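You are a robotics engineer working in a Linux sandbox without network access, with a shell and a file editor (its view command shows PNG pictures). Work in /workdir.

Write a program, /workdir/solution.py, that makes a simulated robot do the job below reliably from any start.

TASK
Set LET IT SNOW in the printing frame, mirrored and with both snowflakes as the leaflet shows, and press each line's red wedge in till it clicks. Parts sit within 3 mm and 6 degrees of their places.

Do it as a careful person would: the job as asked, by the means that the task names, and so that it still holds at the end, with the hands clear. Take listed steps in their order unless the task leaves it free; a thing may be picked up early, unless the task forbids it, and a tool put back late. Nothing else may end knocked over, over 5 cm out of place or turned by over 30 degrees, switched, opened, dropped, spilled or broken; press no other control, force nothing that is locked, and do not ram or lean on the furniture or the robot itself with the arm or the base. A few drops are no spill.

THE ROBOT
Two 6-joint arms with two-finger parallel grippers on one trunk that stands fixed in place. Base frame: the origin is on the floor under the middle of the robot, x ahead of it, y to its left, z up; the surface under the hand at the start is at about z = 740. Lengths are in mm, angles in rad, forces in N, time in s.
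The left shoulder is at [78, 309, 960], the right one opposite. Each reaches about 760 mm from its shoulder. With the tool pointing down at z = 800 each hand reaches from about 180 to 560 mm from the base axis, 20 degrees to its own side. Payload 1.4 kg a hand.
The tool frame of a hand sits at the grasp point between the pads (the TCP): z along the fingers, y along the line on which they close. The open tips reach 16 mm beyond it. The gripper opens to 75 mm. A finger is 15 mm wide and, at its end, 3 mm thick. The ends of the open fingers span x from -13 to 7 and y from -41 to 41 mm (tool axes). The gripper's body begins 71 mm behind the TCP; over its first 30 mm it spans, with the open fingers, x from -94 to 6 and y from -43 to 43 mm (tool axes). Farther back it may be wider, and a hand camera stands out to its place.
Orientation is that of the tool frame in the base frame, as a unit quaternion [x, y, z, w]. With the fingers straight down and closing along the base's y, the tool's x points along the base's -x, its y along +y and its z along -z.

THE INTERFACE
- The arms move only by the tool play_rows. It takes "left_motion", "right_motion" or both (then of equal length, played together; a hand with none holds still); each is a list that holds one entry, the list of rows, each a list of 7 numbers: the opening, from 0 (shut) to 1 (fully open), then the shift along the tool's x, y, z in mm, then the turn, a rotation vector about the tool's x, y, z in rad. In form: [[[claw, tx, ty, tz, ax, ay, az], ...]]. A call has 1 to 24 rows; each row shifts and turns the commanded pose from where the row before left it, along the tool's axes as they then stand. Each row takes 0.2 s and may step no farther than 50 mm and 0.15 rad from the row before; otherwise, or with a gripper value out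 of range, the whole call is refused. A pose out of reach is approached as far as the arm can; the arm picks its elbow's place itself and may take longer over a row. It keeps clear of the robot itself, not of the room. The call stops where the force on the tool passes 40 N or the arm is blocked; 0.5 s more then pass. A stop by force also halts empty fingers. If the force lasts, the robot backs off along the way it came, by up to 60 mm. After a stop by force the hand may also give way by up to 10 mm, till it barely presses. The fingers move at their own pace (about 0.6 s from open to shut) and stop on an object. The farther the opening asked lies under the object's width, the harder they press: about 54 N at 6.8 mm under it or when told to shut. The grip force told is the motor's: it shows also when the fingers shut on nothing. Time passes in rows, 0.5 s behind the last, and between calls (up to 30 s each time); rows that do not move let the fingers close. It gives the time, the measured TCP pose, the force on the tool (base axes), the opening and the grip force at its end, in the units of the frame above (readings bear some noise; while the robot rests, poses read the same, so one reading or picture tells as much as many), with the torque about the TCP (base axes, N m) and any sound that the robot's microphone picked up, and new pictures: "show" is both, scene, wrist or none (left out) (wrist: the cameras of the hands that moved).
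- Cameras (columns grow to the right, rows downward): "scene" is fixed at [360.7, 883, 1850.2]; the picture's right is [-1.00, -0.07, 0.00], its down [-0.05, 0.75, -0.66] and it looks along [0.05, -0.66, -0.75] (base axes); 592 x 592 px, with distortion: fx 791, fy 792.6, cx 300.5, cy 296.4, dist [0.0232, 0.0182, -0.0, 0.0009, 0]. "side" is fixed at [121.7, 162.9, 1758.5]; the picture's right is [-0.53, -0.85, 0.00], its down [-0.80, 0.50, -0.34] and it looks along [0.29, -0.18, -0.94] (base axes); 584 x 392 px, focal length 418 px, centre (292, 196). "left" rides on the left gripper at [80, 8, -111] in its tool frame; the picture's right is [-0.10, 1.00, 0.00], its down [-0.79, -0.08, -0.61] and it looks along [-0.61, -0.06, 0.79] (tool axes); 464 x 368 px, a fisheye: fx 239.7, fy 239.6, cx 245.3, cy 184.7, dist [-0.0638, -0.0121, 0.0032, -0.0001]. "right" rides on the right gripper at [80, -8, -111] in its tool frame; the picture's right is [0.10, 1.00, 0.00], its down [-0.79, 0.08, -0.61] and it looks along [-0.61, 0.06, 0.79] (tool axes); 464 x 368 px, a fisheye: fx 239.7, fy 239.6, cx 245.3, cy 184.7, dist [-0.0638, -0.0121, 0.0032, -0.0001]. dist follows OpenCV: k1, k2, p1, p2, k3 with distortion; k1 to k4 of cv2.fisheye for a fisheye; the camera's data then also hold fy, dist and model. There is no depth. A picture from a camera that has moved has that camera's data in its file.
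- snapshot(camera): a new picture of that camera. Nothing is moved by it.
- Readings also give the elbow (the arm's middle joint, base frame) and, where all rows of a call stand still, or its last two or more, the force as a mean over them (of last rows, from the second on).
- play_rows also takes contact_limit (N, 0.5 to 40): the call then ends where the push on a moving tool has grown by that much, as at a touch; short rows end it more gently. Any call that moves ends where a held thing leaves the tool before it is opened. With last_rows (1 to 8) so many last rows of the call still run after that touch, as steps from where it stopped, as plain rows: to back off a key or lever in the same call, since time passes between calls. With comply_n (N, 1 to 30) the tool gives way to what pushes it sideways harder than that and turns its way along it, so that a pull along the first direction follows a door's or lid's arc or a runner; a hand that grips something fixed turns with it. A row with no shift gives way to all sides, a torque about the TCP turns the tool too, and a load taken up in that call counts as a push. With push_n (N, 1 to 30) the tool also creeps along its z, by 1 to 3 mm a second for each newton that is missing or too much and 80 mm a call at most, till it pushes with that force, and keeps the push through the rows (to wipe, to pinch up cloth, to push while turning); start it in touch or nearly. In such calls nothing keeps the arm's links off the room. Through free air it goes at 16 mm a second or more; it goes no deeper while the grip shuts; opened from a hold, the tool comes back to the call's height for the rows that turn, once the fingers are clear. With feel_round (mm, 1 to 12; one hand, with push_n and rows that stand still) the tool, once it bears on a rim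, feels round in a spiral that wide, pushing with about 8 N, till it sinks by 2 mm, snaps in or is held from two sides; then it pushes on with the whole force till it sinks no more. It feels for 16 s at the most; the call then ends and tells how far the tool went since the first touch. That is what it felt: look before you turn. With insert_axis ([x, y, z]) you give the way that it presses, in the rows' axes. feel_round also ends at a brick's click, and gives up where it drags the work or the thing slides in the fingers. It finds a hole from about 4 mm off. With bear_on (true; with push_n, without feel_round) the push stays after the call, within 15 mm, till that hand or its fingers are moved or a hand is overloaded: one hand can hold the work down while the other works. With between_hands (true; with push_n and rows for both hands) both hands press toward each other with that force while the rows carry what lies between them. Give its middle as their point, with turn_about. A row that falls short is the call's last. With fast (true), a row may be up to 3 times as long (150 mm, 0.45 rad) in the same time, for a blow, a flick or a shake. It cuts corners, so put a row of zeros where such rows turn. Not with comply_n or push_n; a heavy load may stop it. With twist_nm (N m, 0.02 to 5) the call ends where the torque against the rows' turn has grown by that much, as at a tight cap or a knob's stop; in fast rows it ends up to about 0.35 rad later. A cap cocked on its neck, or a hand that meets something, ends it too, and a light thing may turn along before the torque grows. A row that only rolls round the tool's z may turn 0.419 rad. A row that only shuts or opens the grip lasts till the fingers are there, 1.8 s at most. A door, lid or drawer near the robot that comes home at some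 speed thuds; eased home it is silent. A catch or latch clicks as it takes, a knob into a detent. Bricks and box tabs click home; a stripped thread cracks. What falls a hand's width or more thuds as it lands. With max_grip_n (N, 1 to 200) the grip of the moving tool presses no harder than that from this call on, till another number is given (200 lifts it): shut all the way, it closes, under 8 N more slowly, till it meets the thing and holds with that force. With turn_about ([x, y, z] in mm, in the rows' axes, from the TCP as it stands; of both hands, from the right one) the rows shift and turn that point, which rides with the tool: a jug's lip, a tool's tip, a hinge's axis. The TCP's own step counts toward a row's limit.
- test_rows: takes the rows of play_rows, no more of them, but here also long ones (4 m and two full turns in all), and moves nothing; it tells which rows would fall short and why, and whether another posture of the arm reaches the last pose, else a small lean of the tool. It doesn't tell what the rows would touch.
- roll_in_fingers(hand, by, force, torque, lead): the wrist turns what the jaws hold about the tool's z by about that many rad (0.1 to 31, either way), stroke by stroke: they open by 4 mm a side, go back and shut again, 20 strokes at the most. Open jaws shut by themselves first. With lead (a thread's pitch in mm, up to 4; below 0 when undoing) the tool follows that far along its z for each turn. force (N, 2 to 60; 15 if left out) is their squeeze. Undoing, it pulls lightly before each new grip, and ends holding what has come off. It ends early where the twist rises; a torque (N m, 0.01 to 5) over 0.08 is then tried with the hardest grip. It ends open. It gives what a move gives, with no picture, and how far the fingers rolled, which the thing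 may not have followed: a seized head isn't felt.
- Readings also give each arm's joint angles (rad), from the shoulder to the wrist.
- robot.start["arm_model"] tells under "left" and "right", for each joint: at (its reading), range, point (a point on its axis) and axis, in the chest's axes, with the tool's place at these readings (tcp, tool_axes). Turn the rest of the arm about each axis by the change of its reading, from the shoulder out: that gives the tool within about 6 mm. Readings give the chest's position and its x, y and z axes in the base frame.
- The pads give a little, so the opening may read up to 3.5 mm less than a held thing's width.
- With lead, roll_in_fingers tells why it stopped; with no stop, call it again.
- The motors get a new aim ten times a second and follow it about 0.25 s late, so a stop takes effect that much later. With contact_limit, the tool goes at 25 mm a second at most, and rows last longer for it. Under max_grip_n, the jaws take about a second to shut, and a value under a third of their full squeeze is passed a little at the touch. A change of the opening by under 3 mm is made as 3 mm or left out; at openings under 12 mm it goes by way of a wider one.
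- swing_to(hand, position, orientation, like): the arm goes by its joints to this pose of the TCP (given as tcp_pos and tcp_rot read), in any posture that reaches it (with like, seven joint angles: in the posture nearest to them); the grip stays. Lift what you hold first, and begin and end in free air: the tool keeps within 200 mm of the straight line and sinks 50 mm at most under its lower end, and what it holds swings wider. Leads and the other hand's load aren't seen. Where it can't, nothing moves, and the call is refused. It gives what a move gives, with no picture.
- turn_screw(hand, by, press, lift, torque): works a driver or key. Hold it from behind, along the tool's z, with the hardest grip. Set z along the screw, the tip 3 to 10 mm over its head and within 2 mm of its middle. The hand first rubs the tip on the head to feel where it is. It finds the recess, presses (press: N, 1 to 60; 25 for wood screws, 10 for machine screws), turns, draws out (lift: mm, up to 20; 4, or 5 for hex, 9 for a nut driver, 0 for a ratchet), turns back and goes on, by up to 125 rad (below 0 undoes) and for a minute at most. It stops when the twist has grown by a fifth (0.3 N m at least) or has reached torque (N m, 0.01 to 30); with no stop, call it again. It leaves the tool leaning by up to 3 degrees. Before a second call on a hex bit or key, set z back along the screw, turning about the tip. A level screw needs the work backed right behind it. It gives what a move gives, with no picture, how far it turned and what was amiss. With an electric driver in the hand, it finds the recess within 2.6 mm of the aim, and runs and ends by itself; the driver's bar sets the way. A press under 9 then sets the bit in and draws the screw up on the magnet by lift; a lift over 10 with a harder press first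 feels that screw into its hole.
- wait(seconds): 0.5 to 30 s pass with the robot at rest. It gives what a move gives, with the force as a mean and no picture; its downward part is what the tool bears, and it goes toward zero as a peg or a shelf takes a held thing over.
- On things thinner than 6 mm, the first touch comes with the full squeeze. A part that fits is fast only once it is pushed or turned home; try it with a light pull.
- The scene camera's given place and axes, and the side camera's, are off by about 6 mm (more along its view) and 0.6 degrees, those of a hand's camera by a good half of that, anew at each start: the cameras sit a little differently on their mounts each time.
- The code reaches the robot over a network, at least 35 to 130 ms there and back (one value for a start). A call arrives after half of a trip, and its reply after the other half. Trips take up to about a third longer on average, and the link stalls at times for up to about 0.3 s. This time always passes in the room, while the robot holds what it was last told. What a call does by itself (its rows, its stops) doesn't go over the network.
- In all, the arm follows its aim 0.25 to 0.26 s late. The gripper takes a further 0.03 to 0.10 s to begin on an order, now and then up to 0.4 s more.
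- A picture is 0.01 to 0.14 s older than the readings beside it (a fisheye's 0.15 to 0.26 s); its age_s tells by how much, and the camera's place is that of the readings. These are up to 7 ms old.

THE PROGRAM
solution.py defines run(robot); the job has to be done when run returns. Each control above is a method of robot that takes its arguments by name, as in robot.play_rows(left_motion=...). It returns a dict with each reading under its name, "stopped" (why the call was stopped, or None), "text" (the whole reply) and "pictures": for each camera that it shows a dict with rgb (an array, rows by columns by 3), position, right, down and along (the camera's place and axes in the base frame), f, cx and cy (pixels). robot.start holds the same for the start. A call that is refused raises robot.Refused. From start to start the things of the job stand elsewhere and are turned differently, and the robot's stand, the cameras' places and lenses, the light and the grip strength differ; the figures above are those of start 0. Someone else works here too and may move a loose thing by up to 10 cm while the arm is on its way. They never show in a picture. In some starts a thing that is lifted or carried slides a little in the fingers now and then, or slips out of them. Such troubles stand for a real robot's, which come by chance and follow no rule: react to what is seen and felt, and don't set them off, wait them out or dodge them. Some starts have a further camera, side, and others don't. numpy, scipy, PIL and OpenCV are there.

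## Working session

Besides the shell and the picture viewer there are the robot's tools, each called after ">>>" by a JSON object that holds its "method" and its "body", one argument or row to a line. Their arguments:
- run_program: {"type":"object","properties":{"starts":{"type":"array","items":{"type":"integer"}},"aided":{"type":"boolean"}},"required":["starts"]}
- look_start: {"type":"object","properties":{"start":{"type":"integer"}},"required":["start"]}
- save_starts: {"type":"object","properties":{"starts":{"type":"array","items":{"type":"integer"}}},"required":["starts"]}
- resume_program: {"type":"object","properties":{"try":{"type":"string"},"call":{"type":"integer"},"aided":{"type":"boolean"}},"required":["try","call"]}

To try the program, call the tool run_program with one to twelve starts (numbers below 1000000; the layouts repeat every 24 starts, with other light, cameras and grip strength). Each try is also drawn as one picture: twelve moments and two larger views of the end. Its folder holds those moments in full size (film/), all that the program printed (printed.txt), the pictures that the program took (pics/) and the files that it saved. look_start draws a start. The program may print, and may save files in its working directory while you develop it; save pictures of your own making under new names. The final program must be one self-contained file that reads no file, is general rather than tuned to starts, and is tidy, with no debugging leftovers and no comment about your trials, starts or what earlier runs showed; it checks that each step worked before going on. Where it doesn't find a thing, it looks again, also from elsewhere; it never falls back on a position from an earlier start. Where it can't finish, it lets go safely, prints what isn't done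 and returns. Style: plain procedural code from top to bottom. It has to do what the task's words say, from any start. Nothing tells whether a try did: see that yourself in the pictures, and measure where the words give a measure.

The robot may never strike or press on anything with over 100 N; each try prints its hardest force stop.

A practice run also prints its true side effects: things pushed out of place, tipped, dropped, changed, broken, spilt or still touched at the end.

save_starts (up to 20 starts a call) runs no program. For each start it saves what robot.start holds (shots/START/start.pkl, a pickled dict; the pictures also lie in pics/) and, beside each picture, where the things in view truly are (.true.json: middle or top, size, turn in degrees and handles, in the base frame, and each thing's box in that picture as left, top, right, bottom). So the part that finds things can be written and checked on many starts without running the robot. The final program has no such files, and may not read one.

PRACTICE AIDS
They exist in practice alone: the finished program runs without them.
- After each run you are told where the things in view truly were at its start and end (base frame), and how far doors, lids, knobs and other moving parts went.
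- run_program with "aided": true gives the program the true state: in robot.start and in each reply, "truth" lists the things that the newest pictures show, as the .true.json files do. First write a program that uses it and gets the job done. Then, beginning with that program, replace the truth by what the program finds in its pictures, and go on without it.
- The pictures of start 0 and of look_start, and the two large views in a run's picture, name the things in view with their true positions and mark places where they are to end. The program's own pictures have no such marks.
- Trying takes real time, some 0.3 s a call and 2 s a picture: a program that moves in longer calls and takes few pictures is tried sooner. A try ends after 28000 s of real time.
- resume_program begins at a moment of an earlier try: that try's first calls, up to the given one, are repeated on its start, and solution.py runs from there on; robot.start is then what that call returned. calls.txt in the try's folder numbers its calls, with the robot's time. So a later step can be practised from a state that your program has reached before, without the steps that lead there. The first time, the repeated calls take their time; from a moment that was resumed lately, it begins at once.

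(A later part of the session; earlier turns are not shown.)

View /workdir/v/a.png

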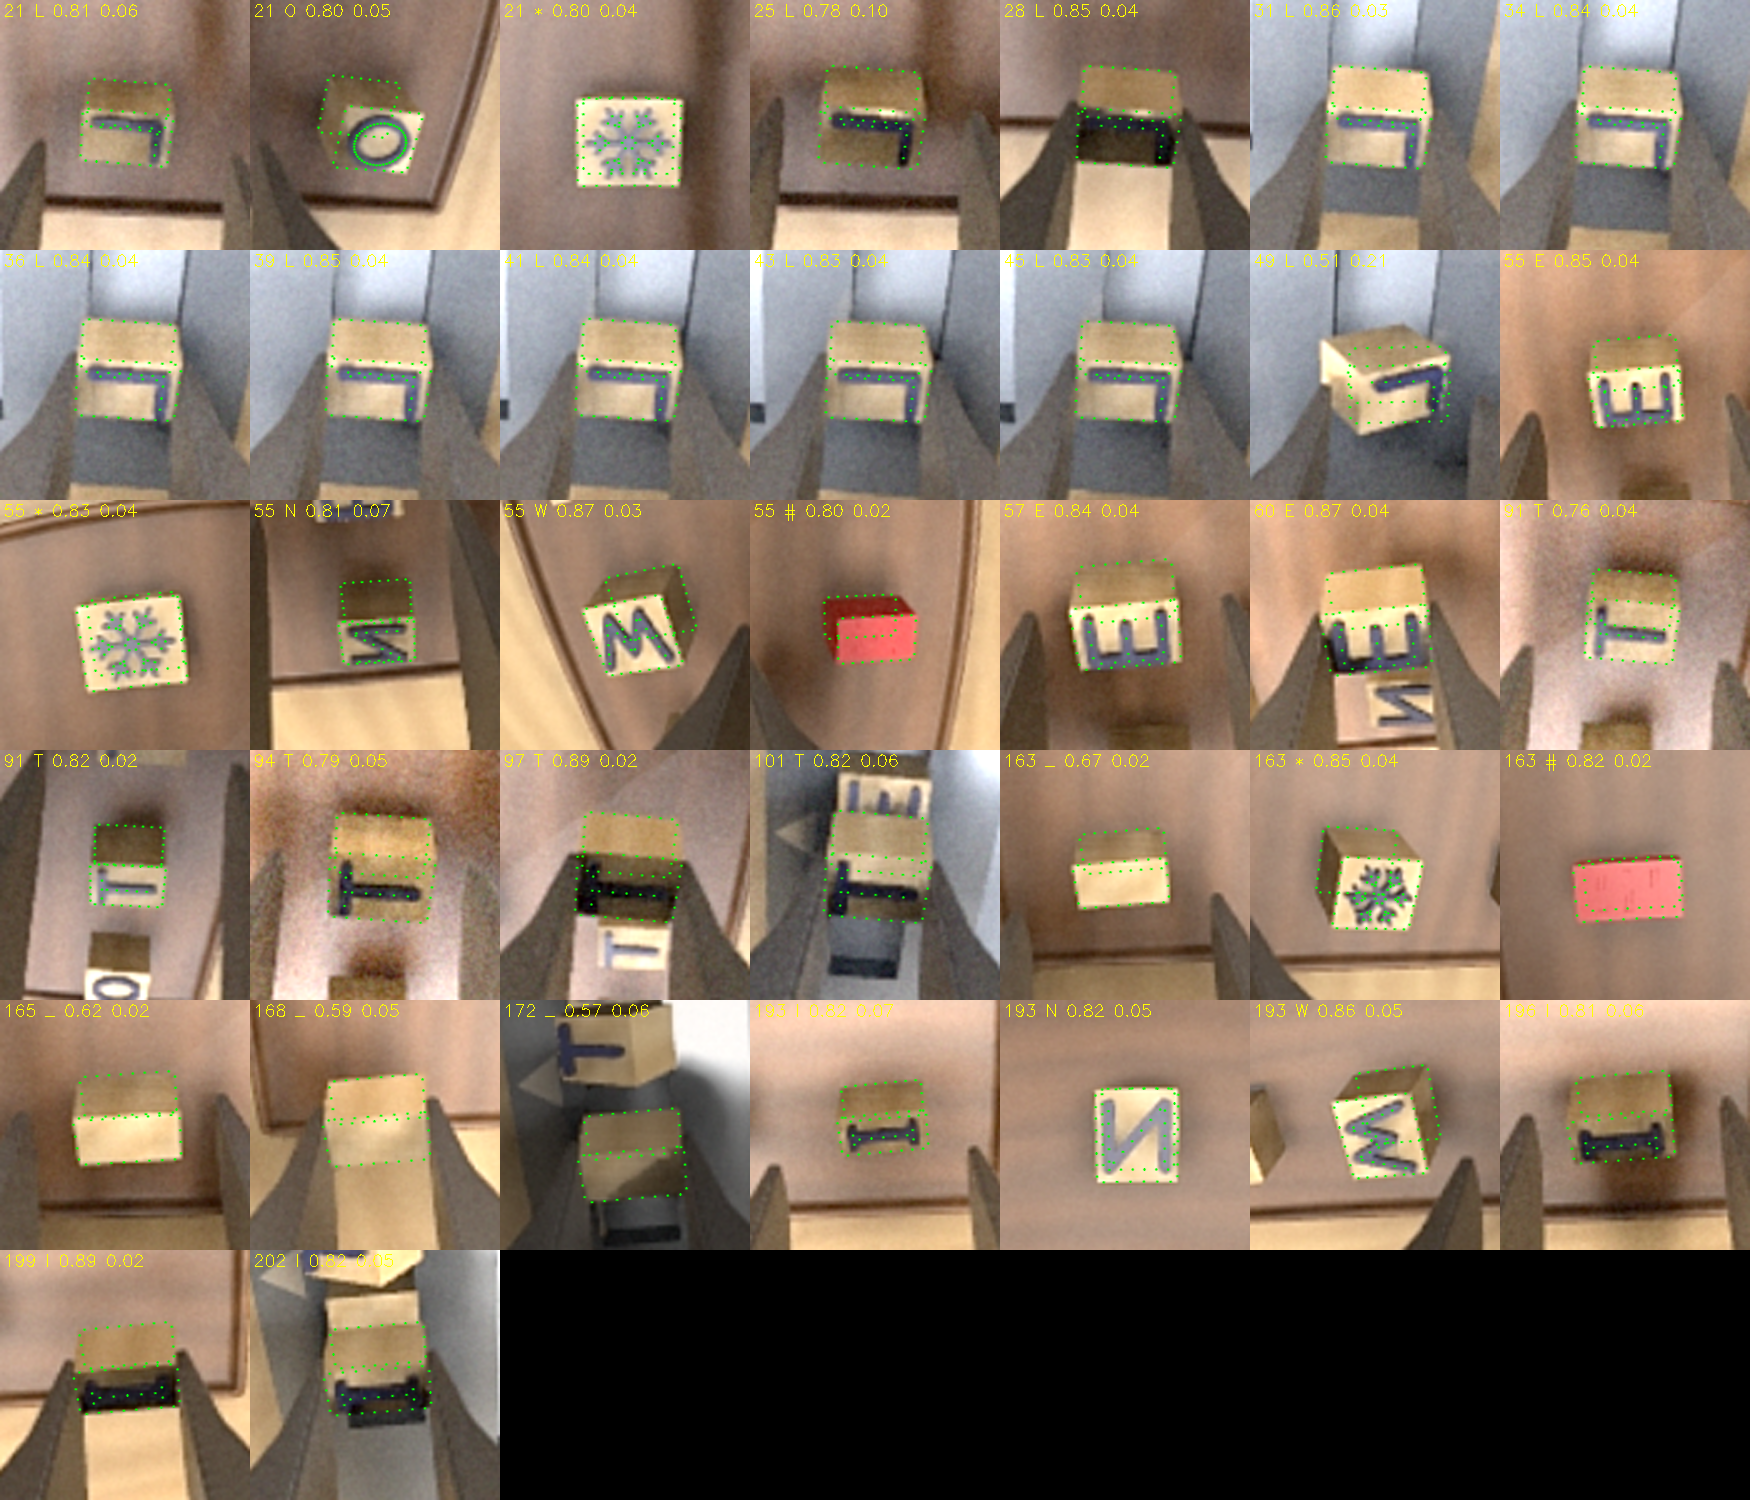

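```bash
cd /workdir && ls && wc -l src/*.py && cat src/a_geometry.py
```

```text
body.py
kin.py
lib0.py
mont.py
pics
plot.py
replay.py
runs
shots
solution.py
src
start0
summ.py
t1.py
t10.py
t11.py
t12.py
t13.py
t14.py
t15.py
t16.py
t17.py
t18.py
t2.py
t3.py
t4.py
t5.py
t6.py
t7.py
t8.py
t9.py
tv.py
v
view.py
vis0.py
vis1.py
vis2.py
  142 src/a_geometry.py
  400 src/b_vision.py
  333 src/c_robot.py
   34 src/dev.py
   61 src/x_exp.py
   25 src/x_ins.py
  995 total
"""Sets LET IT SNOW in the printing frame and locks each line with its wedge.

Lengths are in mm and angles in rad; poses are 4 x 4 matrices. The hand cameras find the frame, the trays and the
parts by matching their shapes. A Kalman filter learns from those sightings how far each arm is from its readings.
"""
import cv2
import numpy as np
from scipy.ndimage import gaussian_filter1d
from scipy.spatial.transform import Rotation

DEG = np.pi / 180

# ---------------------------------------------------------------- the job and its things

# Each line from its first place to its last: '*' is a snowflake, '_' the space and '#' the wedge.
LINES = ('LET_IT#', '*SNOW*#')
WIDTH = {'L': 16, 'E': 17, 'T': 18, 'I': 12, 'S': 18, 'N': 19, 'O': 20, 'W': 26, 'H': 19, 'A': 20,
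         '*': 22, '_': 13, '#': 14}
ONE_WAY_UP = 'LETWA'
DEPTH = 24
RELIEF = 2.3

# The frame's and the trays' origins are in the middle of their tops. Lines run from the frame's +x to its -x.
TABLE = 740
FRAME = (95, 57.5, 17)
SLOT_Y = (24, -24)
SLOT_END = (55.15, 71.45)
SLOT_SIDE = 12.3
SLOT_DEPTH = 11
TRAY = (95, 105, 9)
TRAY_RIM = 4
TRAY_DEPTH = 5


def height(kind):
    """A part's height without its raised sign. Its origin is in the middle of that top face."""
    return 19.5 if kind in '_#' else 20.5


# ---------------------------------------------------------------- poses

def rx(a):
    c, s = np.cos(a), np.sin(a)
    return np.array([[1, 0, 0], [0, c, -s], [0, s, c]])


def ry(a):
    c, s = np.cos(a), np.sin(a)
    return np.array([[c, 0, s], [0, 1, 0], [-s, 0, c]])


def rz(a):
    c, s = np.cos(a), np.sin(a)
    return np.array([[c, -s, 0], [s, c, 0], [0, 0, 1]])


def pose(turn, place=(0, 0, 0)):
    T = np.eye(4)
    T[:3, :3], T[:3, 3] = turn, place
    return T


def shift(x, y, z):
    return pose(np.eye(3), (x, y, z))


def inv(T):
    return pose(T[:3, :3].T, -T[:3, :3].T @ T[:3, 3])


def apply(T, points):
    return np.asarray(points) @ T[:3, :3].T + T[:3, 3]


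def twist(step):
    return pose(Rotation.from_rotvec(step[3:]).as_matrix(), step[:3])


def between(A, B):
    """The shift and rotation vector, in A's axes, that lead from A to B."""
    D = inv(A) @ B
    return np.r_[D[:3, 3], Rotation.from_matrix(D[:3, :3]).as_rotvec()]


def heading(T):
    return np.arctan2(T[1, 0], T[0, 0])


def wrap(angle):
    return (angle + np.pi) % (2 * np.pi) - np.pi


# ---------------------------------------------------------------- the arms' kinematics

SIDE = {'left': 1, 'right': -1}
DOWN = np.diag([-1.0, 1, -1])
LOW_STOP = np.array([-2.6, -1.53, 0.3, -1.53, -1.53, -2.06])
HIGH_STOP = np.array([2.6, 2.06, 3.05, 1.53, 1.53, 2.06])
WRIST_TO_TCP = np.array([44, 0, 166.27])


def shoulder(hand):
    return np.array([60.0, 300 * SIDE[hand], 960])


def forward(hand, q):
    """The tool's pose at the angles q: base, shoulder, elbow, wrist pitch, wrist side and roll."""
    R = rz(q[0])
    p = shoulder(hand) + R @ [20, 0, 0]
    for angle, link in ((q[1], [0, 0, 264]), (q[2] - np.pi / 2, [245, 0, 60]), (q[3] - np.pi / 2, [0, 0, -74])):
        R = R @ ry(angle)
        p = p + R @ link
    R = R @ rx(q[4]) @ rz(q[5]) @ DOWN
    return pose(R, p + R @ WRIST_TO_TCP)


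def inverse(hand, T):
    """The angles for a tool pose; where it is too far, those of the arm stretched toward it."""
    R = T[:3, :3]
    w = T[:3, 3] - R @ WRIST_TO_TCP - shoulder(hand)
    base = np.arctan2(w[1], w[0])
    M = rz(-base) @ R @ DOWN
    pitch = np.arctan2(M[0, 2], M[2, 2])
    r, z = np.hypot(w[0], w[1]) - 20 + 74 * np.sin(pitch), w[2] + 74 * np.cos(pitch)
    a, b, d = 264, np.hypot(245, 60), np.hypot(r, z)
    upper = np.arctan2(r, z) - np.arccos(np.clip((a * a + d * d - b * b) / (2 * a * d), -1, 1))
    elbow = np.pi - np.arccos(np.clip((a * a + b * b - d * d) / (2 * a * b), -1, 1)) + np.arctan2(60, 245)
    return np.array([base, upper, elbow, pitch + np.pi - upper - elbow, -np.arcsin(M[1, 2]),
                     np.arctan2(M[1, 0], M[1, 1])])


def jacobian(hand, q, point=(0, 0, 0)):
    """How each joint shifts a point of the tool and turns the tool, in the base's axes."""
    T = forward(hand, q)
    J = np.zeros((6, 6))
    for i, step in enumerate(np.eye(6) * 1e-5):
        U = forward(hand, q + step)
        turn = U[:3, :3] @ T[:3, :3].T
        J[:, i] = np.r_[apply(U, point) - apply(T, point), turn[2, 1], turn[0, 2], turn[1, 0]] / 1e-5
    return J
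```

```bash
cd /workdir && cat src/b_vision.py
```

```text
# ---------------------------------------------------------------- cameras

def camera_pose(pic):
    return pose(np.array([pic['right'], pic['down'], pic['along']]).T, pic['position'])


def project(pic, points):
    x, y, z = points[..., 0], points[..., 1], points[..., 2]
    k = pic.get('dist', (0, 0, 0, 0, 0))
    if pic.get('model') == 'fisheye':
        r = np.hypot(x, y) + 1e-9
        t = np.minimum(np.arctan2(r, z), 1.6)
        scale = t * np.polyval([k[3], k[2], k[1], k[0], 1], t * t) / r
        a, b = x * scale, y * scale
    else:
        a, b = x / z, y / z
        r2 = a * a + b * b
        scale = np.polyval([k[4], k[1], k[0], 1], r2)
        a, b = (a * scale + 2 * k[2] * a * b + k[3] * (r2 + 2 * a * a),
                b * scale + 2 * k[3] * a * b + k[2] * (r2 + 2 * b * b))
    return np.stack([pic['cx'] + pic['f'] * a, pic['cy'] + pic.get('fy', pic['f']) * b], -1)


def rays(pic, pixels):
    """The directions in which pixels of a hand's camera look."""
    a, b = (pixels[..., 0] - pic['cx']) / pic['f'], (pixels[..., 1] - pic['cy']) / pic['fy']
    r = np.hypot(a, b) + 1e-9
    k, t = pic['dist'], np.linspace(0, 1.6, 400)
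    t = np.interp(r, t * np.polyval([k[3], k[2], k[1], k[0], 1], t * t), t)
    return np.stack([a / r * np.sin(t), b / r * np.sin(t), np.cos(t)], -1)


def sample(image, pixels, how=cv2.INTER_CUBIC):
    return cv2.remap(image, pixels[..., 0].astype(np.float32), pixels[..., 1].astype(np.float32), how)


def flow(pic, T, points):
    """How the points' pixels move as their owner, at T in the camera's axes, shifts and turns."""
    now = project(pic, apply(T, points))
    return np.stack([(project(pic, apply(T @ twist(s), points)) - now) / 1e-4 for s in np.eye(6) * 1e-4], -1)


def along_lines(lines, spacing):
    """Points along polylines, and the lines' directions there."""
    points, directions = [], []
    for line in lines:
        line = np.array(line, float)
        for a, b in zip(line[:-1], line[1:]):
            length = np.linalg.norm(b - a)
            n = max(2, int(length / spacing))
            points.append(a + np.outer((np.arange(n) + 0.5) / n, b - a))
            directions.append(np.tile((b - a) / length, (n, 1)))
    return np.vstack(points), np.vstack(directions)


def edge_axes(pic, T, points, directions):
    """Pixels of edge points, with unit vectors along and across the edge."""
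    pixels = project(pic, apply(T, points))
    along = project(pic, apply(T, points + 0.1 * directions)) - pixels
    along /= np.linalg.norm(along, axis=1, keepdims=True) + 1e-9
    return pixels, along, along[:, ::-1] * [-1, 1]


def profiles(image, pixels, along, across, offsets):
    line = pixels[:, None] + offsets[:, None] * across[:, None]
    return sum(sample(image, line + k * along[:, None]) for k in (-1.5, -0.5, 0.5, 1.5)) / 4


# ---------------------------------------------------------------- the fingers in a hand's picture

def finger_outline(opening, side):
    y = opening / 2
    return np.array([(6, y + 20.5, -44), (6, y + 7.5, -12.85), (6, y + 2.7, 13.8), (6, y, 13.8), (-7.4, y, 13.8),
                     (-49.2, y + 1.9, -36)]) * [1, side, 1]


def fit_mount(shots, mount):
    """Where the camera truly sits on the tool, and its blur, from (picture, opening) pairs that show the fingers."""
    prior = 1 / np.array([2.5, 2.5, 4.5, 0.005, 0.005, 0.005]) ** 2
    error = np.zeros(6)
    for reach in (12, 8, 4, 3, 2, 2):
        offsets = np.arange(-4 * reach - 20, 4 * reach + 21) / 4
        slopes, misses, weights, widths = [], [], [], []
        for pic, opening in shots:
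            points, directions = along_lines([finger_outline(opening, -1)[::-1], finger_outline(opening, 1)], 3)
            view = inv(mount @ twist(error))
            pixels, along, across = edge_axes(pic, view, points, directions)
            grey = profiles(pic['rgb'].astype(np.float32).mean(2), pixels, along / 2, across, offsets)
            rise = gaussian_filter1d(grey, 3, axis=1, order=1)
            rough = (rise / (grey + 20))[:, 20:-20].argmax(1) + 20
            k = np.clip((rise * (abs(offsets - offsets[rough, None]) < 1.3)).argmax(1), 16, len(offsets) - 17)
            row = np.arange(len(k))
            a, b, c = rise[row, k - 1], rise[row, k], rise[row, k + 1]
            misses.append(offsets[k] + np.clip((a - c) / (8 * (a - 2 * b + c) - 1e-9), -0.2, 0.2))
            weights.append(np.clip(b / 4, 0, 1) ** 2)
            widths.append(((grey[row, k + 16] - grey[row, k - 16]) / (4 * np.sqrt(2 * np.pi) * b + 1e-9))[b > 2])
            moved = [project(pic, apply(twist(-s) @ view, points)) - pixels for s in np.eye(6) * 1e-4]
            slopes.append(np.stack([(m * across).sum(1) / 1e-4 for m in moved], 1))
        J, miss, weight = np.vstack(slopes), np.concatenate(misses), np.concatenate(weights)
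        step = np.zeros(6)
        for scale in np.geomspace(reach / 2, reach / 7, 6):
            w = weight / (1 + ((miss - J @ step) / scale) ** 2) * 3 / np.sqrt(len(shots))
            step = np.linalg.solve(J.T @ (J * w[:, None]) + np.diag(prior), J.T @ (w * miss) - prior * error)
        error += step
    return mount @ twist(error), float(np.clip(1.25 * np.median(np.concatenate(widths)) - 0.35, 0.55, 1.4))


def clear_view(pic, tool, opening):
    """The pixels that show the room: inside the lens's circle, and not the fingers of the tool at that pose."""
    v, u = np.indices(pic['rgb'].shape[:2])
    hidden = np.zeros(v.shape, np.uint8)
    for side in (-1, 1):
        line = finger_outline(opening, side)
        root = [(6, side * opening / 2, -62), (6, side * (opening / 2 + 24), -62), line[0]]
        for corners in (np.vstack([line, (-49, line[-1, 1], -62), root]), np.vstack([line[:4], root])):
            outline = project(pic, apply(tool, along_lines([corners], 1.5)[0]))
            cv2.fillPoly(hidden, [np.int32(outline * 8)], 1, shift=3)
    hidden = cv2.dilate(hidden, cv2.getStructuringElement(cv2.MORPH_ELLIPSE, (5, 5)))
    clear = (hidden == 0) & (np.hypot(u - pic['cx'], v - pic['cy']) < 0.95 * pic['f']) & (v < pic['cy'] + 62)
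    clear[:2] = clear[:, :2] = clear[:, -2:] = False
    return clear.astype(np.uint8)


# ---------------------------------------------------------------- the frame and the trays, by their edges

def rectangle(y, half_x, half_y, z):
    return [(sx * half_x, y + sy * half_y, z) for sx, sy in ((-1, -1), (1, -1), (1, 1), (-1, 1), (-1, -1))]


def hollows(kind):
    """The recesses of the frame or a tray: middle y, half length, half width and depth."""
    if kind == 'frame':
        return [(y, end, SLOT_SIDE, SLOT_DEPTH) for y, end in zip(SLOT_Y, SLOT_END)]
    return [(0, TRAY[0] - TRAY_RIM, TRAY[1] - TRAY_RIM, TRAY_DEPTH)]


def plate_edges(kind):
    x, y, z = FRAME if kind == 'frame' else TRAY
    lines = [rectangle(0, x, y, 0), rectangle(0, x, y, -z)]
    for middle, a, b, depth in hollows(kind):
        lines += [rectangle(middle, a, b, 0), rectangle(middle, a, b, -depth)]
    if kind == 'frame':
        lines += [rectangle(-47.3, 87.7, 1.8, 0), [(-8, 42.4, 0), (8, 42.4, 0), (0, 55.1, 0), (-8, 42.4, 0)]]
    return along_lines(lines, 3.5)


def cast_plate(kind, eye, ways):
    """How far rays from the eye go till they meet the frame or tray, and a number for the face that they meet."""
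    x, y, z = FRAME if kind == 'frame' else TRAY
    a, b = ([-x, -y, -z] - eye) / ways, ([x, y, 0] - eye) / ways
    near = np.minimum(a, b)
    reach = near.max(-1)
    hit = (reach <= np.maximum(a, b).min(-1)) & (reach > 0)
    face = np.where(hit, 1 + near.argmax(-1), 0)
    px, py = eye[0] + ways[..., 0] * reach, eye[1] + ways[..., 1] * reach
    top = face == 3
    if kind == 'frame':
        face[top & (abs(py + 47.3) < 1.8) & (abs(px) < 87.7)] = 4
        face[top & (py > 42.4) & (abs(px) < 0.63 * (55.1 - py))] = 5
    for middle, a, b, depth in hollows(kind):
        inside = top & (abs(px) < a) & (abs(py - middle) < b)
        far = np.maximum(([-a, middle - b, -depth] - eye) / ways[inside], ([a, middle + b, 1] - eye) / ways[inside])
        reach[inside] = far.min(-1)
        face[inside] = np.where(far.argmin(-1) == 2, 7, 6)
    return np.where(hit, reach, np.inf), face


def match_edges(pic, clear, kind, T, reach):
    """For each edge point in view, how well the faces around it explain the picture at each offset across it."""
    points, directions = plate_edges(kind)
    back = inv(T)
    eye = back[:3, 3]
    pixels, along, across = edge_axes(pic, T, points, directions)
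    distance = np.linalg.norm(points - eye, axis=1)
    shown = cast_plate(kind, eye, (points - eye) / distance[:, None])[0] > distance - 1
    shown &= sample(clear, pixels[:, None] + np.array([-4, 0, 4])[:, None] * across[:, None], cv2.INTER_NEAREST).all(1)
    if shown.sum() < 30:
        return None
    points, pixels, along, across = points[shown], pixels[shown], along[shown], across[shown]
    fine = np.arange(-36, 37) / 6
    face = cast_plate(kind, eye, rays(pic, pixels[:, None] + fine[:, None] * across[:, None]) @ back[:3, :3].T)[1]
    band = np.c_[np.zeros(len(face), int), np.cumsum(face[:, 1:] != face[:, :-1], 1)]
    band = np.clip(band - band[:, 36:37] + 2, 0, 4)
    basis = gaussian_filter1d((band[..., None] == np.arange(5)).astype(float), 5.4, axis=1, mode='nearest')[:, 9:-9:3]
    window = np.cos(fine[9:-9:3] / 5.5 * np.pi / 2) ** 2
    window /= window.sum()
    basis = (basis - (basis * window[:, None]).sum(1, keepdims=True)) * np.sqrt(window)[:, None]
    offsets = np.arange(-2 * reach - 9, 2 * reach + 10) / 2
    seen = profiles(pic['rgb'].astype(np.float32), pixels, along, across, offsets)
    seen = np.lib.stride_tricks.sliding_window_view(seen, len(window), axis=1)
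    seen = (seen - (seen * window).sum(-1, keepdims=True)) * np.sqrt(window)
    share = seen @ basis[:, None]
    gram = np.linalg.inv(basis.transpose(0, 2, 1) @ basis + 0.002 * np.eye(5))
    score = ((share @ gram[:, None]) * share).sum((2, 3)) / ((seen * seen).sum((2, 3)) + 30)
    offsets = offsets[9:-9]
    score *= sample(clear, pixels[:, None] + offsets[:, None] * across[:, None], cv2.INTER_NEAREST)
    return np.einsum('nkj,nk->nj', flow(pic, T, points), across), offsets, np.exp(12 * (score - 1))


def pull_edges(J, offsets, likely, step, home, prior, scales):
    """Moves a pose step onto the best offsets near it. Gives the step, its information and the share that fits."""
    for scale in scales:
        now = J @ step
        near = likely * np.exp(-0.5 * ((offsets - now[:, None]) / scale) ** 2)
        total = near.sum(1) + 1e-12
        weight = total / (total + 0.05)
        w = weight / max(scale, 0.8) ** 2
        info = J.T @ (J * w[:, None])
        step = step + np.linalg.solve(info + prior, J.T @ (w * (near @ offsets / total - now)) - prior @ (step - home))
    return step, info, weight.mean()


def fit_plate(pic, clear, kind, guess, spread):
    """The frame's or a tray's pose in the camera's axes, its information and the share of edges that fit."""
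    prior = np.linalg.inv(spread)
    table = match_edges(pic, clear, kind, guess, 20)
    if table is None:
        return None
    J, offsets, likely = table
    tries = np.random.default_rng(0).standard_normal((3000, 6)) @ np.linalg.cholesky(spread).T
    tries *= np.linspace(0.3, 2, len(tries))[:, None]
    broad = np.log(0.02 + gaussian_filter1d(likely, 3, axis=1))
    column = np.clip(np.rint((tries @ J.T - offsets[0]) * 2).astype(int), 0, len(offsets) - 1)
    best = np.argsort(-broad[np.arange(len(J)), column].sum(1))[:12]
    steps = [pull_edges(*table, s, 0, prior, (2.5, 2, 1.5, 1.2, 1, 0.8, 0.6)) for s in tries[best]]
    T = guess @ twist(max(steps, key=lambda s: s[2] - 0.001 * s[0] @ prior @ s[0])[0])
    for reach, scales in ((5, (2, 1.5, 1.2, 1, 0.8, 0.8)), (2, (1, 0.8, 0.7, 0.6, 0.6, 0.6))):
        table = match_edges(pic, clear, kind, T, reach)
        if table is None:
            return None
        step, info, share = pull_edges(*table, np.zeros(6), between(T, guess), prior, scales)
        T = T @ twist(step)
    return T, info, share


# ---------------------------------------------------------------- the parts, by drawing them

def strokes(kind):
    """The middle lines of a block's mirrored sign, seen from above."""
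    a, b = WIDTH[kind] / 2 - 3.1, 8.05
    twig = [[(0, 0), (0, 9.25)], [(-2.3, 7.25), (0, 4.8), (2.3, 7.25)]]
    hook = [(5.2 * np.cos(t), 4.5 + 3.5 * np.sin(t)) for t in np.linspace(2.9, -0.55, 12)]
    return {'L': [[(a, b), (a, -b), (-a, -b)]],
            'E': [[(-a, b), (a, b), (a, -b), (-a, -b)], [(a, 0), (-3.1, 0)]],
            'T': [[(-a, b), (a, b)], [(0, b), (0, -b)]],
            'I': [[(-a, b), (a, b)], [(0, b), (0, -b)], [(-a, -b), (a, -b)]],
            'S': [hook + [(-x, -y) for x, y in hook[::-1]]],
            'N': [[(-a, b), (-a, -b), (a, b), (a, -b)]],
            'O': [[(a * np.cos(t), b * np.sin(t)) for t in np.linspace(0, 2 * np.pi, 25)]],
            'W': [[(-a, b), (-a / 2, -b), (0, 4.4), (a / 2, -b), (a, b)]],
            'H': [[(-a, b), (-a, -b)], [(a, b), (a, -b)], [(-a, 0), (a, 0)]],
            'A': [[(-a, -b), (0, b), (a, -b)], [(-4.5, -2.85), (4.5, -2.85)]],
            '*': [np.array(line) @ rz(i * np.pi / 3)[:2, :2] for i in range(6) for line in twig]}.get(kind, [])


def draw_sign(kind):
    sign = np.zeros((641, 641), np.uint8)
    for line in strokes(kind):
        cv2.polylines(sign, [np.int32((np.array(line) + 16) * 320)], False, 1, 34 if kind == '*' else 59, shift=4)
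    return sign


SIGNS = {kind: draw_sign(kind) for kind in WIDTH}
# How yellow and how red a part's faces are, in light or shade: its sides across x and y, its top, and its sign.
WOOD = np.float32([(0.26, 0.1), (0.26, 0.1), (0.19, 0.07), (-0.12, 0), (-0.15, -0.02)])
RED = np.float32([(0, 0.55), (0, 0.55), (0, 0.5), (0, 0), (0, 0)])


def tints(rgb):
    """How yellow, how red and how bright pixels are."""
    r, g, b = np.moveaxis(rgb, -1, 0)
    return np.stack([(g - b) / (g + b + 12), (r - g) / (r + g + 12), np.log(r + g + b + 30)], -1)


def part_corners(kind, tall=None):
    levels = (-(tall or height(kind)), 0 if kind in '_#' else RELIEF / 2)
    return np.array([(x * WIDTH[kind] / 2, y * DEPTH / 2, z) for x in (-1, 1) for y in (-1, 1) for z in levels])


def cut_patch(pic, clear, pixels, margin, fine):
    """The part of a picture around some pixels, with fine x fine rays for each pixel of it."""
    size = clear.shape[::-1]
    u0, v0 = np.clip(np.int32(pixels.min(0) - margin), 0, size)
    u1, v1 = np.clip(np.int32(pixels.max(0) + margin + 1), 0, size)
    if min(u1 - u0, v1 - v0) < 12:
        return None
    v, u = np.mgrid[fine * v0:fine * v1, fine * u0:fine * u1]
    ways = rays(pic, (np.stack([u, v], -1) - (fine - 1) / 2) / fine).astype(np.float32)
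    return {'rays': np.ascontiguousarray(ways.transpose(2, 0, 1)), 'corner': (u0, v0), 'fine': fine,
            'rgb': pic['rgb'][v0:v1, u0:u1].astype(np.float32), 'clear': clear[v0:v1, u0:u1] > 0}


def draw_part(patch, kind, T, tall, blur):
    """For each pixel, the shares of background and of the part's five faces, and the point of the part it shows."""
    back = inv(T).astype(np.float32)
    eye, ways = back[:3, 3], np.tensordot(back[:3, :3], patch['rays'], 1) + np.float32(1e-9)
    low, high = np.float32([-WIDTH[kind] / 2, -DEPTH / 2, -tall]), np.float32([WIDTH[kind] / 2, DEPTH / 2, 0])
    a, b = (low - eye)[:, None, None] / ways, (high - eye)[:, None, None] / ways
    near = np.minimum(a, b)
    reach = near.max(0)
    face = np.where(reach == near[2], 3, np.where(reach == near[1], 2, 1)) * (reach < np.maximum(a, b).min(0))
    if kind not in '_#':
        for level in range(4):
            x, y = ways[:2] / ways[2] * np.float32(20 * (RELIEF * level / 3 - eye[2])) + (20 * eye[:2, None, None] + 320)
            face[cv2.remap(SIGNS[kind], x, y, cv2.INTER_NEAREST) > 0] = 4 + level // 3
    size, fine = patch['clear'].shape[::-1], patch['fine']
    cover = np.dstack([cv2.resize(np.float32(face == i), size, interpolation=cv2.INTER_AREA) for i in range(6)])
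    cover = cv2.GaussianBlur(cover, (0, 0), blur)
    cover = 1.75 * cover - 0.75 * cv2.GaussianBlur(cover, (0, 0), 1.1)
    points = eye + (ways * reach)[:, fine // 2::fine, fine // 2::fine].transpose(1, 2, 0)
    return cover, np.clip(points, low, high)


def likeness_map(small, large, kind, T, tall):
    """How like the large patch is a drawing of the part on the small one, for each place that this can slide to."""
    cover = np.maximum(draw_part(small, kind, T, tall, 1.1)[0], 0)
    cover[..., 0] *= cv2.dilate(np.uint8(cover[..., 0] < 0.5), np.ones((5, 5), np.uint8))
    seen = np.float32(large['clear'])
    tint = tints(cv2.GaussianBlur(large['rgb'], (0, 0), 0.7))
    around = np.median(tint[large['clear']], 0) if seen.any() else np.zeros(3, np.float32)
    tint = (tint - around) * seen[..., None]
    expected = np.vstack([(0, 0), (RED if kind == '#' else WOOD) - around[:2]]).astype(np.float32)
    drawing, use = cover @ expected, cover.sum(2)

    def total(image, kernel):
        return cv2.matchTemplate(np.ascontiguousarray(image), np.ascontiguousarray(kernel), cv2.TM_CCORR)

    count = total(seen, use) + 1e-3
    both, theirs = total(tint[..., :2], drawing), total((tint[..., :2] ** 2).sum(2), use)
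    ours = total(seen, (drawing ** 2).sum(2) / (use + 1e-6))
    for c in range(2):
        a, b = total(tint[..., c], use), total(seen, drawing[..., c])
        both, theirs, ours = both - a * b / count, theirs - a * a / count, ours - b * b / count
    by_tint = both / np.sqrt((np.maximum(theirs, 0) + 2e-4 * count) * (np.maximum(ours, 0) + 1e-4 * count))
    mean = total(tint[..., 2], use) ** 2 / count
    faces = [cover[..., i] for i in range(4)] + [cover[..., 4] + cover[..., 5]]
    by_faces = sum(total(tint[..., 2], face) ** 2 / (total(seen, face) + 1) for face in faces)
    by_light = np.clip((by_faces - mean) / (total(tint[..., 2] ** 2, use) - mean + 0.01 * count), 0, 1)
    return (0.6 * by_tint + 0.4 * np.sqrt(by_light)) * np.minimum(2.5 * count / (use.sum() + 1), 1)


def slide_part(pic, clear, kind, T, tall, reach):
    """Slides a drawing of the part over the picture by up to reach pixels. Gives the best pose and its likeness."""
    corners = project(pic, apply(T, part_corners(kind, tall)))
    small, large = cut_patch(pic, clear, corners, 3, 1), cut_patch(pic, clear, corners, 3 + reach, 1)
    if small is None:
        return T, 0
    likeness = likeness_map(small, large, kind, T, tall)
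    v, u = np.unravel_index(likeness.argmax(), likeness.shape)
    way = rays(pic, project(pic, T[:3, 3]) + np.array([u, v]) + large['corner'] - small['corner'])
    return pose(T[:3, :3], way * np.linalg.norm(T[:3, 3])), float(likeness[v, u])


def tents(shape, count):
    """Overlapping bumps on a count x count grid over an image."""
    v, u = (np.maximum(0, 1 - abs(np.linspace(0, count - 1, n)[:, None] - np.arange(count))) for n in shape)
    return (v[:, None, :, None] * u[None, :, None, :]).reshape(*shape, -1)


def fit_part(pic, clear, kind, guess, spread, blur, start=None, tall=None):
    """A part's pose in the camera's axes, its information and the share of the contrast that it leaves unexplained."""
    T, tall, prior = guess if start is None else start, tall or height(kind), np.linalg.inv(spread)
    patch = cut_patch(pic, clear, project(pic, apply(T, part_corners(kind, tall))), 7, 3)
    if patch is None:
        return None
    shape = patch['clear'].shape
    shading = [np.dstack([np.ones(shape), tents(shape, n)]) for n in (7, 3, 3, 4, 2, 3)]
    owner = np.repeat(np.arange(6), [s.shape[2] for s in shading])
    ridge = np.diag(np.concatenate([np.r_[0.01, np.full(s.shape[2] - 1, 0.7)] for s in shading]))
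    shading = np.dstack(shading)
    noise = 9 + (0.04 * cv2.GaussianBlur(patch['rgb'].max(2), (0, 0), 1.5)) ** 2
    for turn in range(12):
        cover, points = draw_part(patch, kind, T, tall, blur)
        use = (cv2.dilate(np.uint8(cover[..., 0] < 0.5), np.ones((7, 7), np.uint8)) > 0) & patch['clear']
        if use.sum() < 100:
            return None
        ramps, seen = shading[use], patch['rgb'][use]
        basis = cover[use][:, owner] * ramps
        weight = trust = noise[use].mean() / noise[use]
        for _ in range(2):
            weighted = basis.T * weight
            blend = np.linalg.solve(weighted @ basis + ridge, weighted)
            colours = blend @ seen
            miss = seen - basis @ colours
            error = (miss * miss).sum(1) * trust
            weight = trust / (1 + error / (8 * np.median(error) + 1))
        F = flow(pic, T, points[use])
        down, right = ((slope[use][:, owner] * ramps) @ colours for slope in np.gradient(cover, axis=(0, 1)))
        J = -(right[:, :, None] * F[:, None, 0] + down[:, :, None] * F[:, None, 1]).reshape(len(seen), -1)
        J = (J - basis @ (blend @ J)).reshape(-1, 6)
        w = np.repeat(weight, 3) / (4 * np.mean(error * weight / trust))
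        info = J.T @ (J * w[:, None])
        step = np.linalg.solve(info + prior, J.T @ (w * miss.ravel()) - prior @ between(guess, T))
        T = T @ twist(step)
        if turn > 0 and abs(step * [1, 1, 1, 15, 15, 15]).max() < 0.04:
            break
    contrast = (((seen - np.average(seen, 0, trust)) ** 2).sum(1) * trust).mean()
    return T, info, float(error.mean() / contrast)
```

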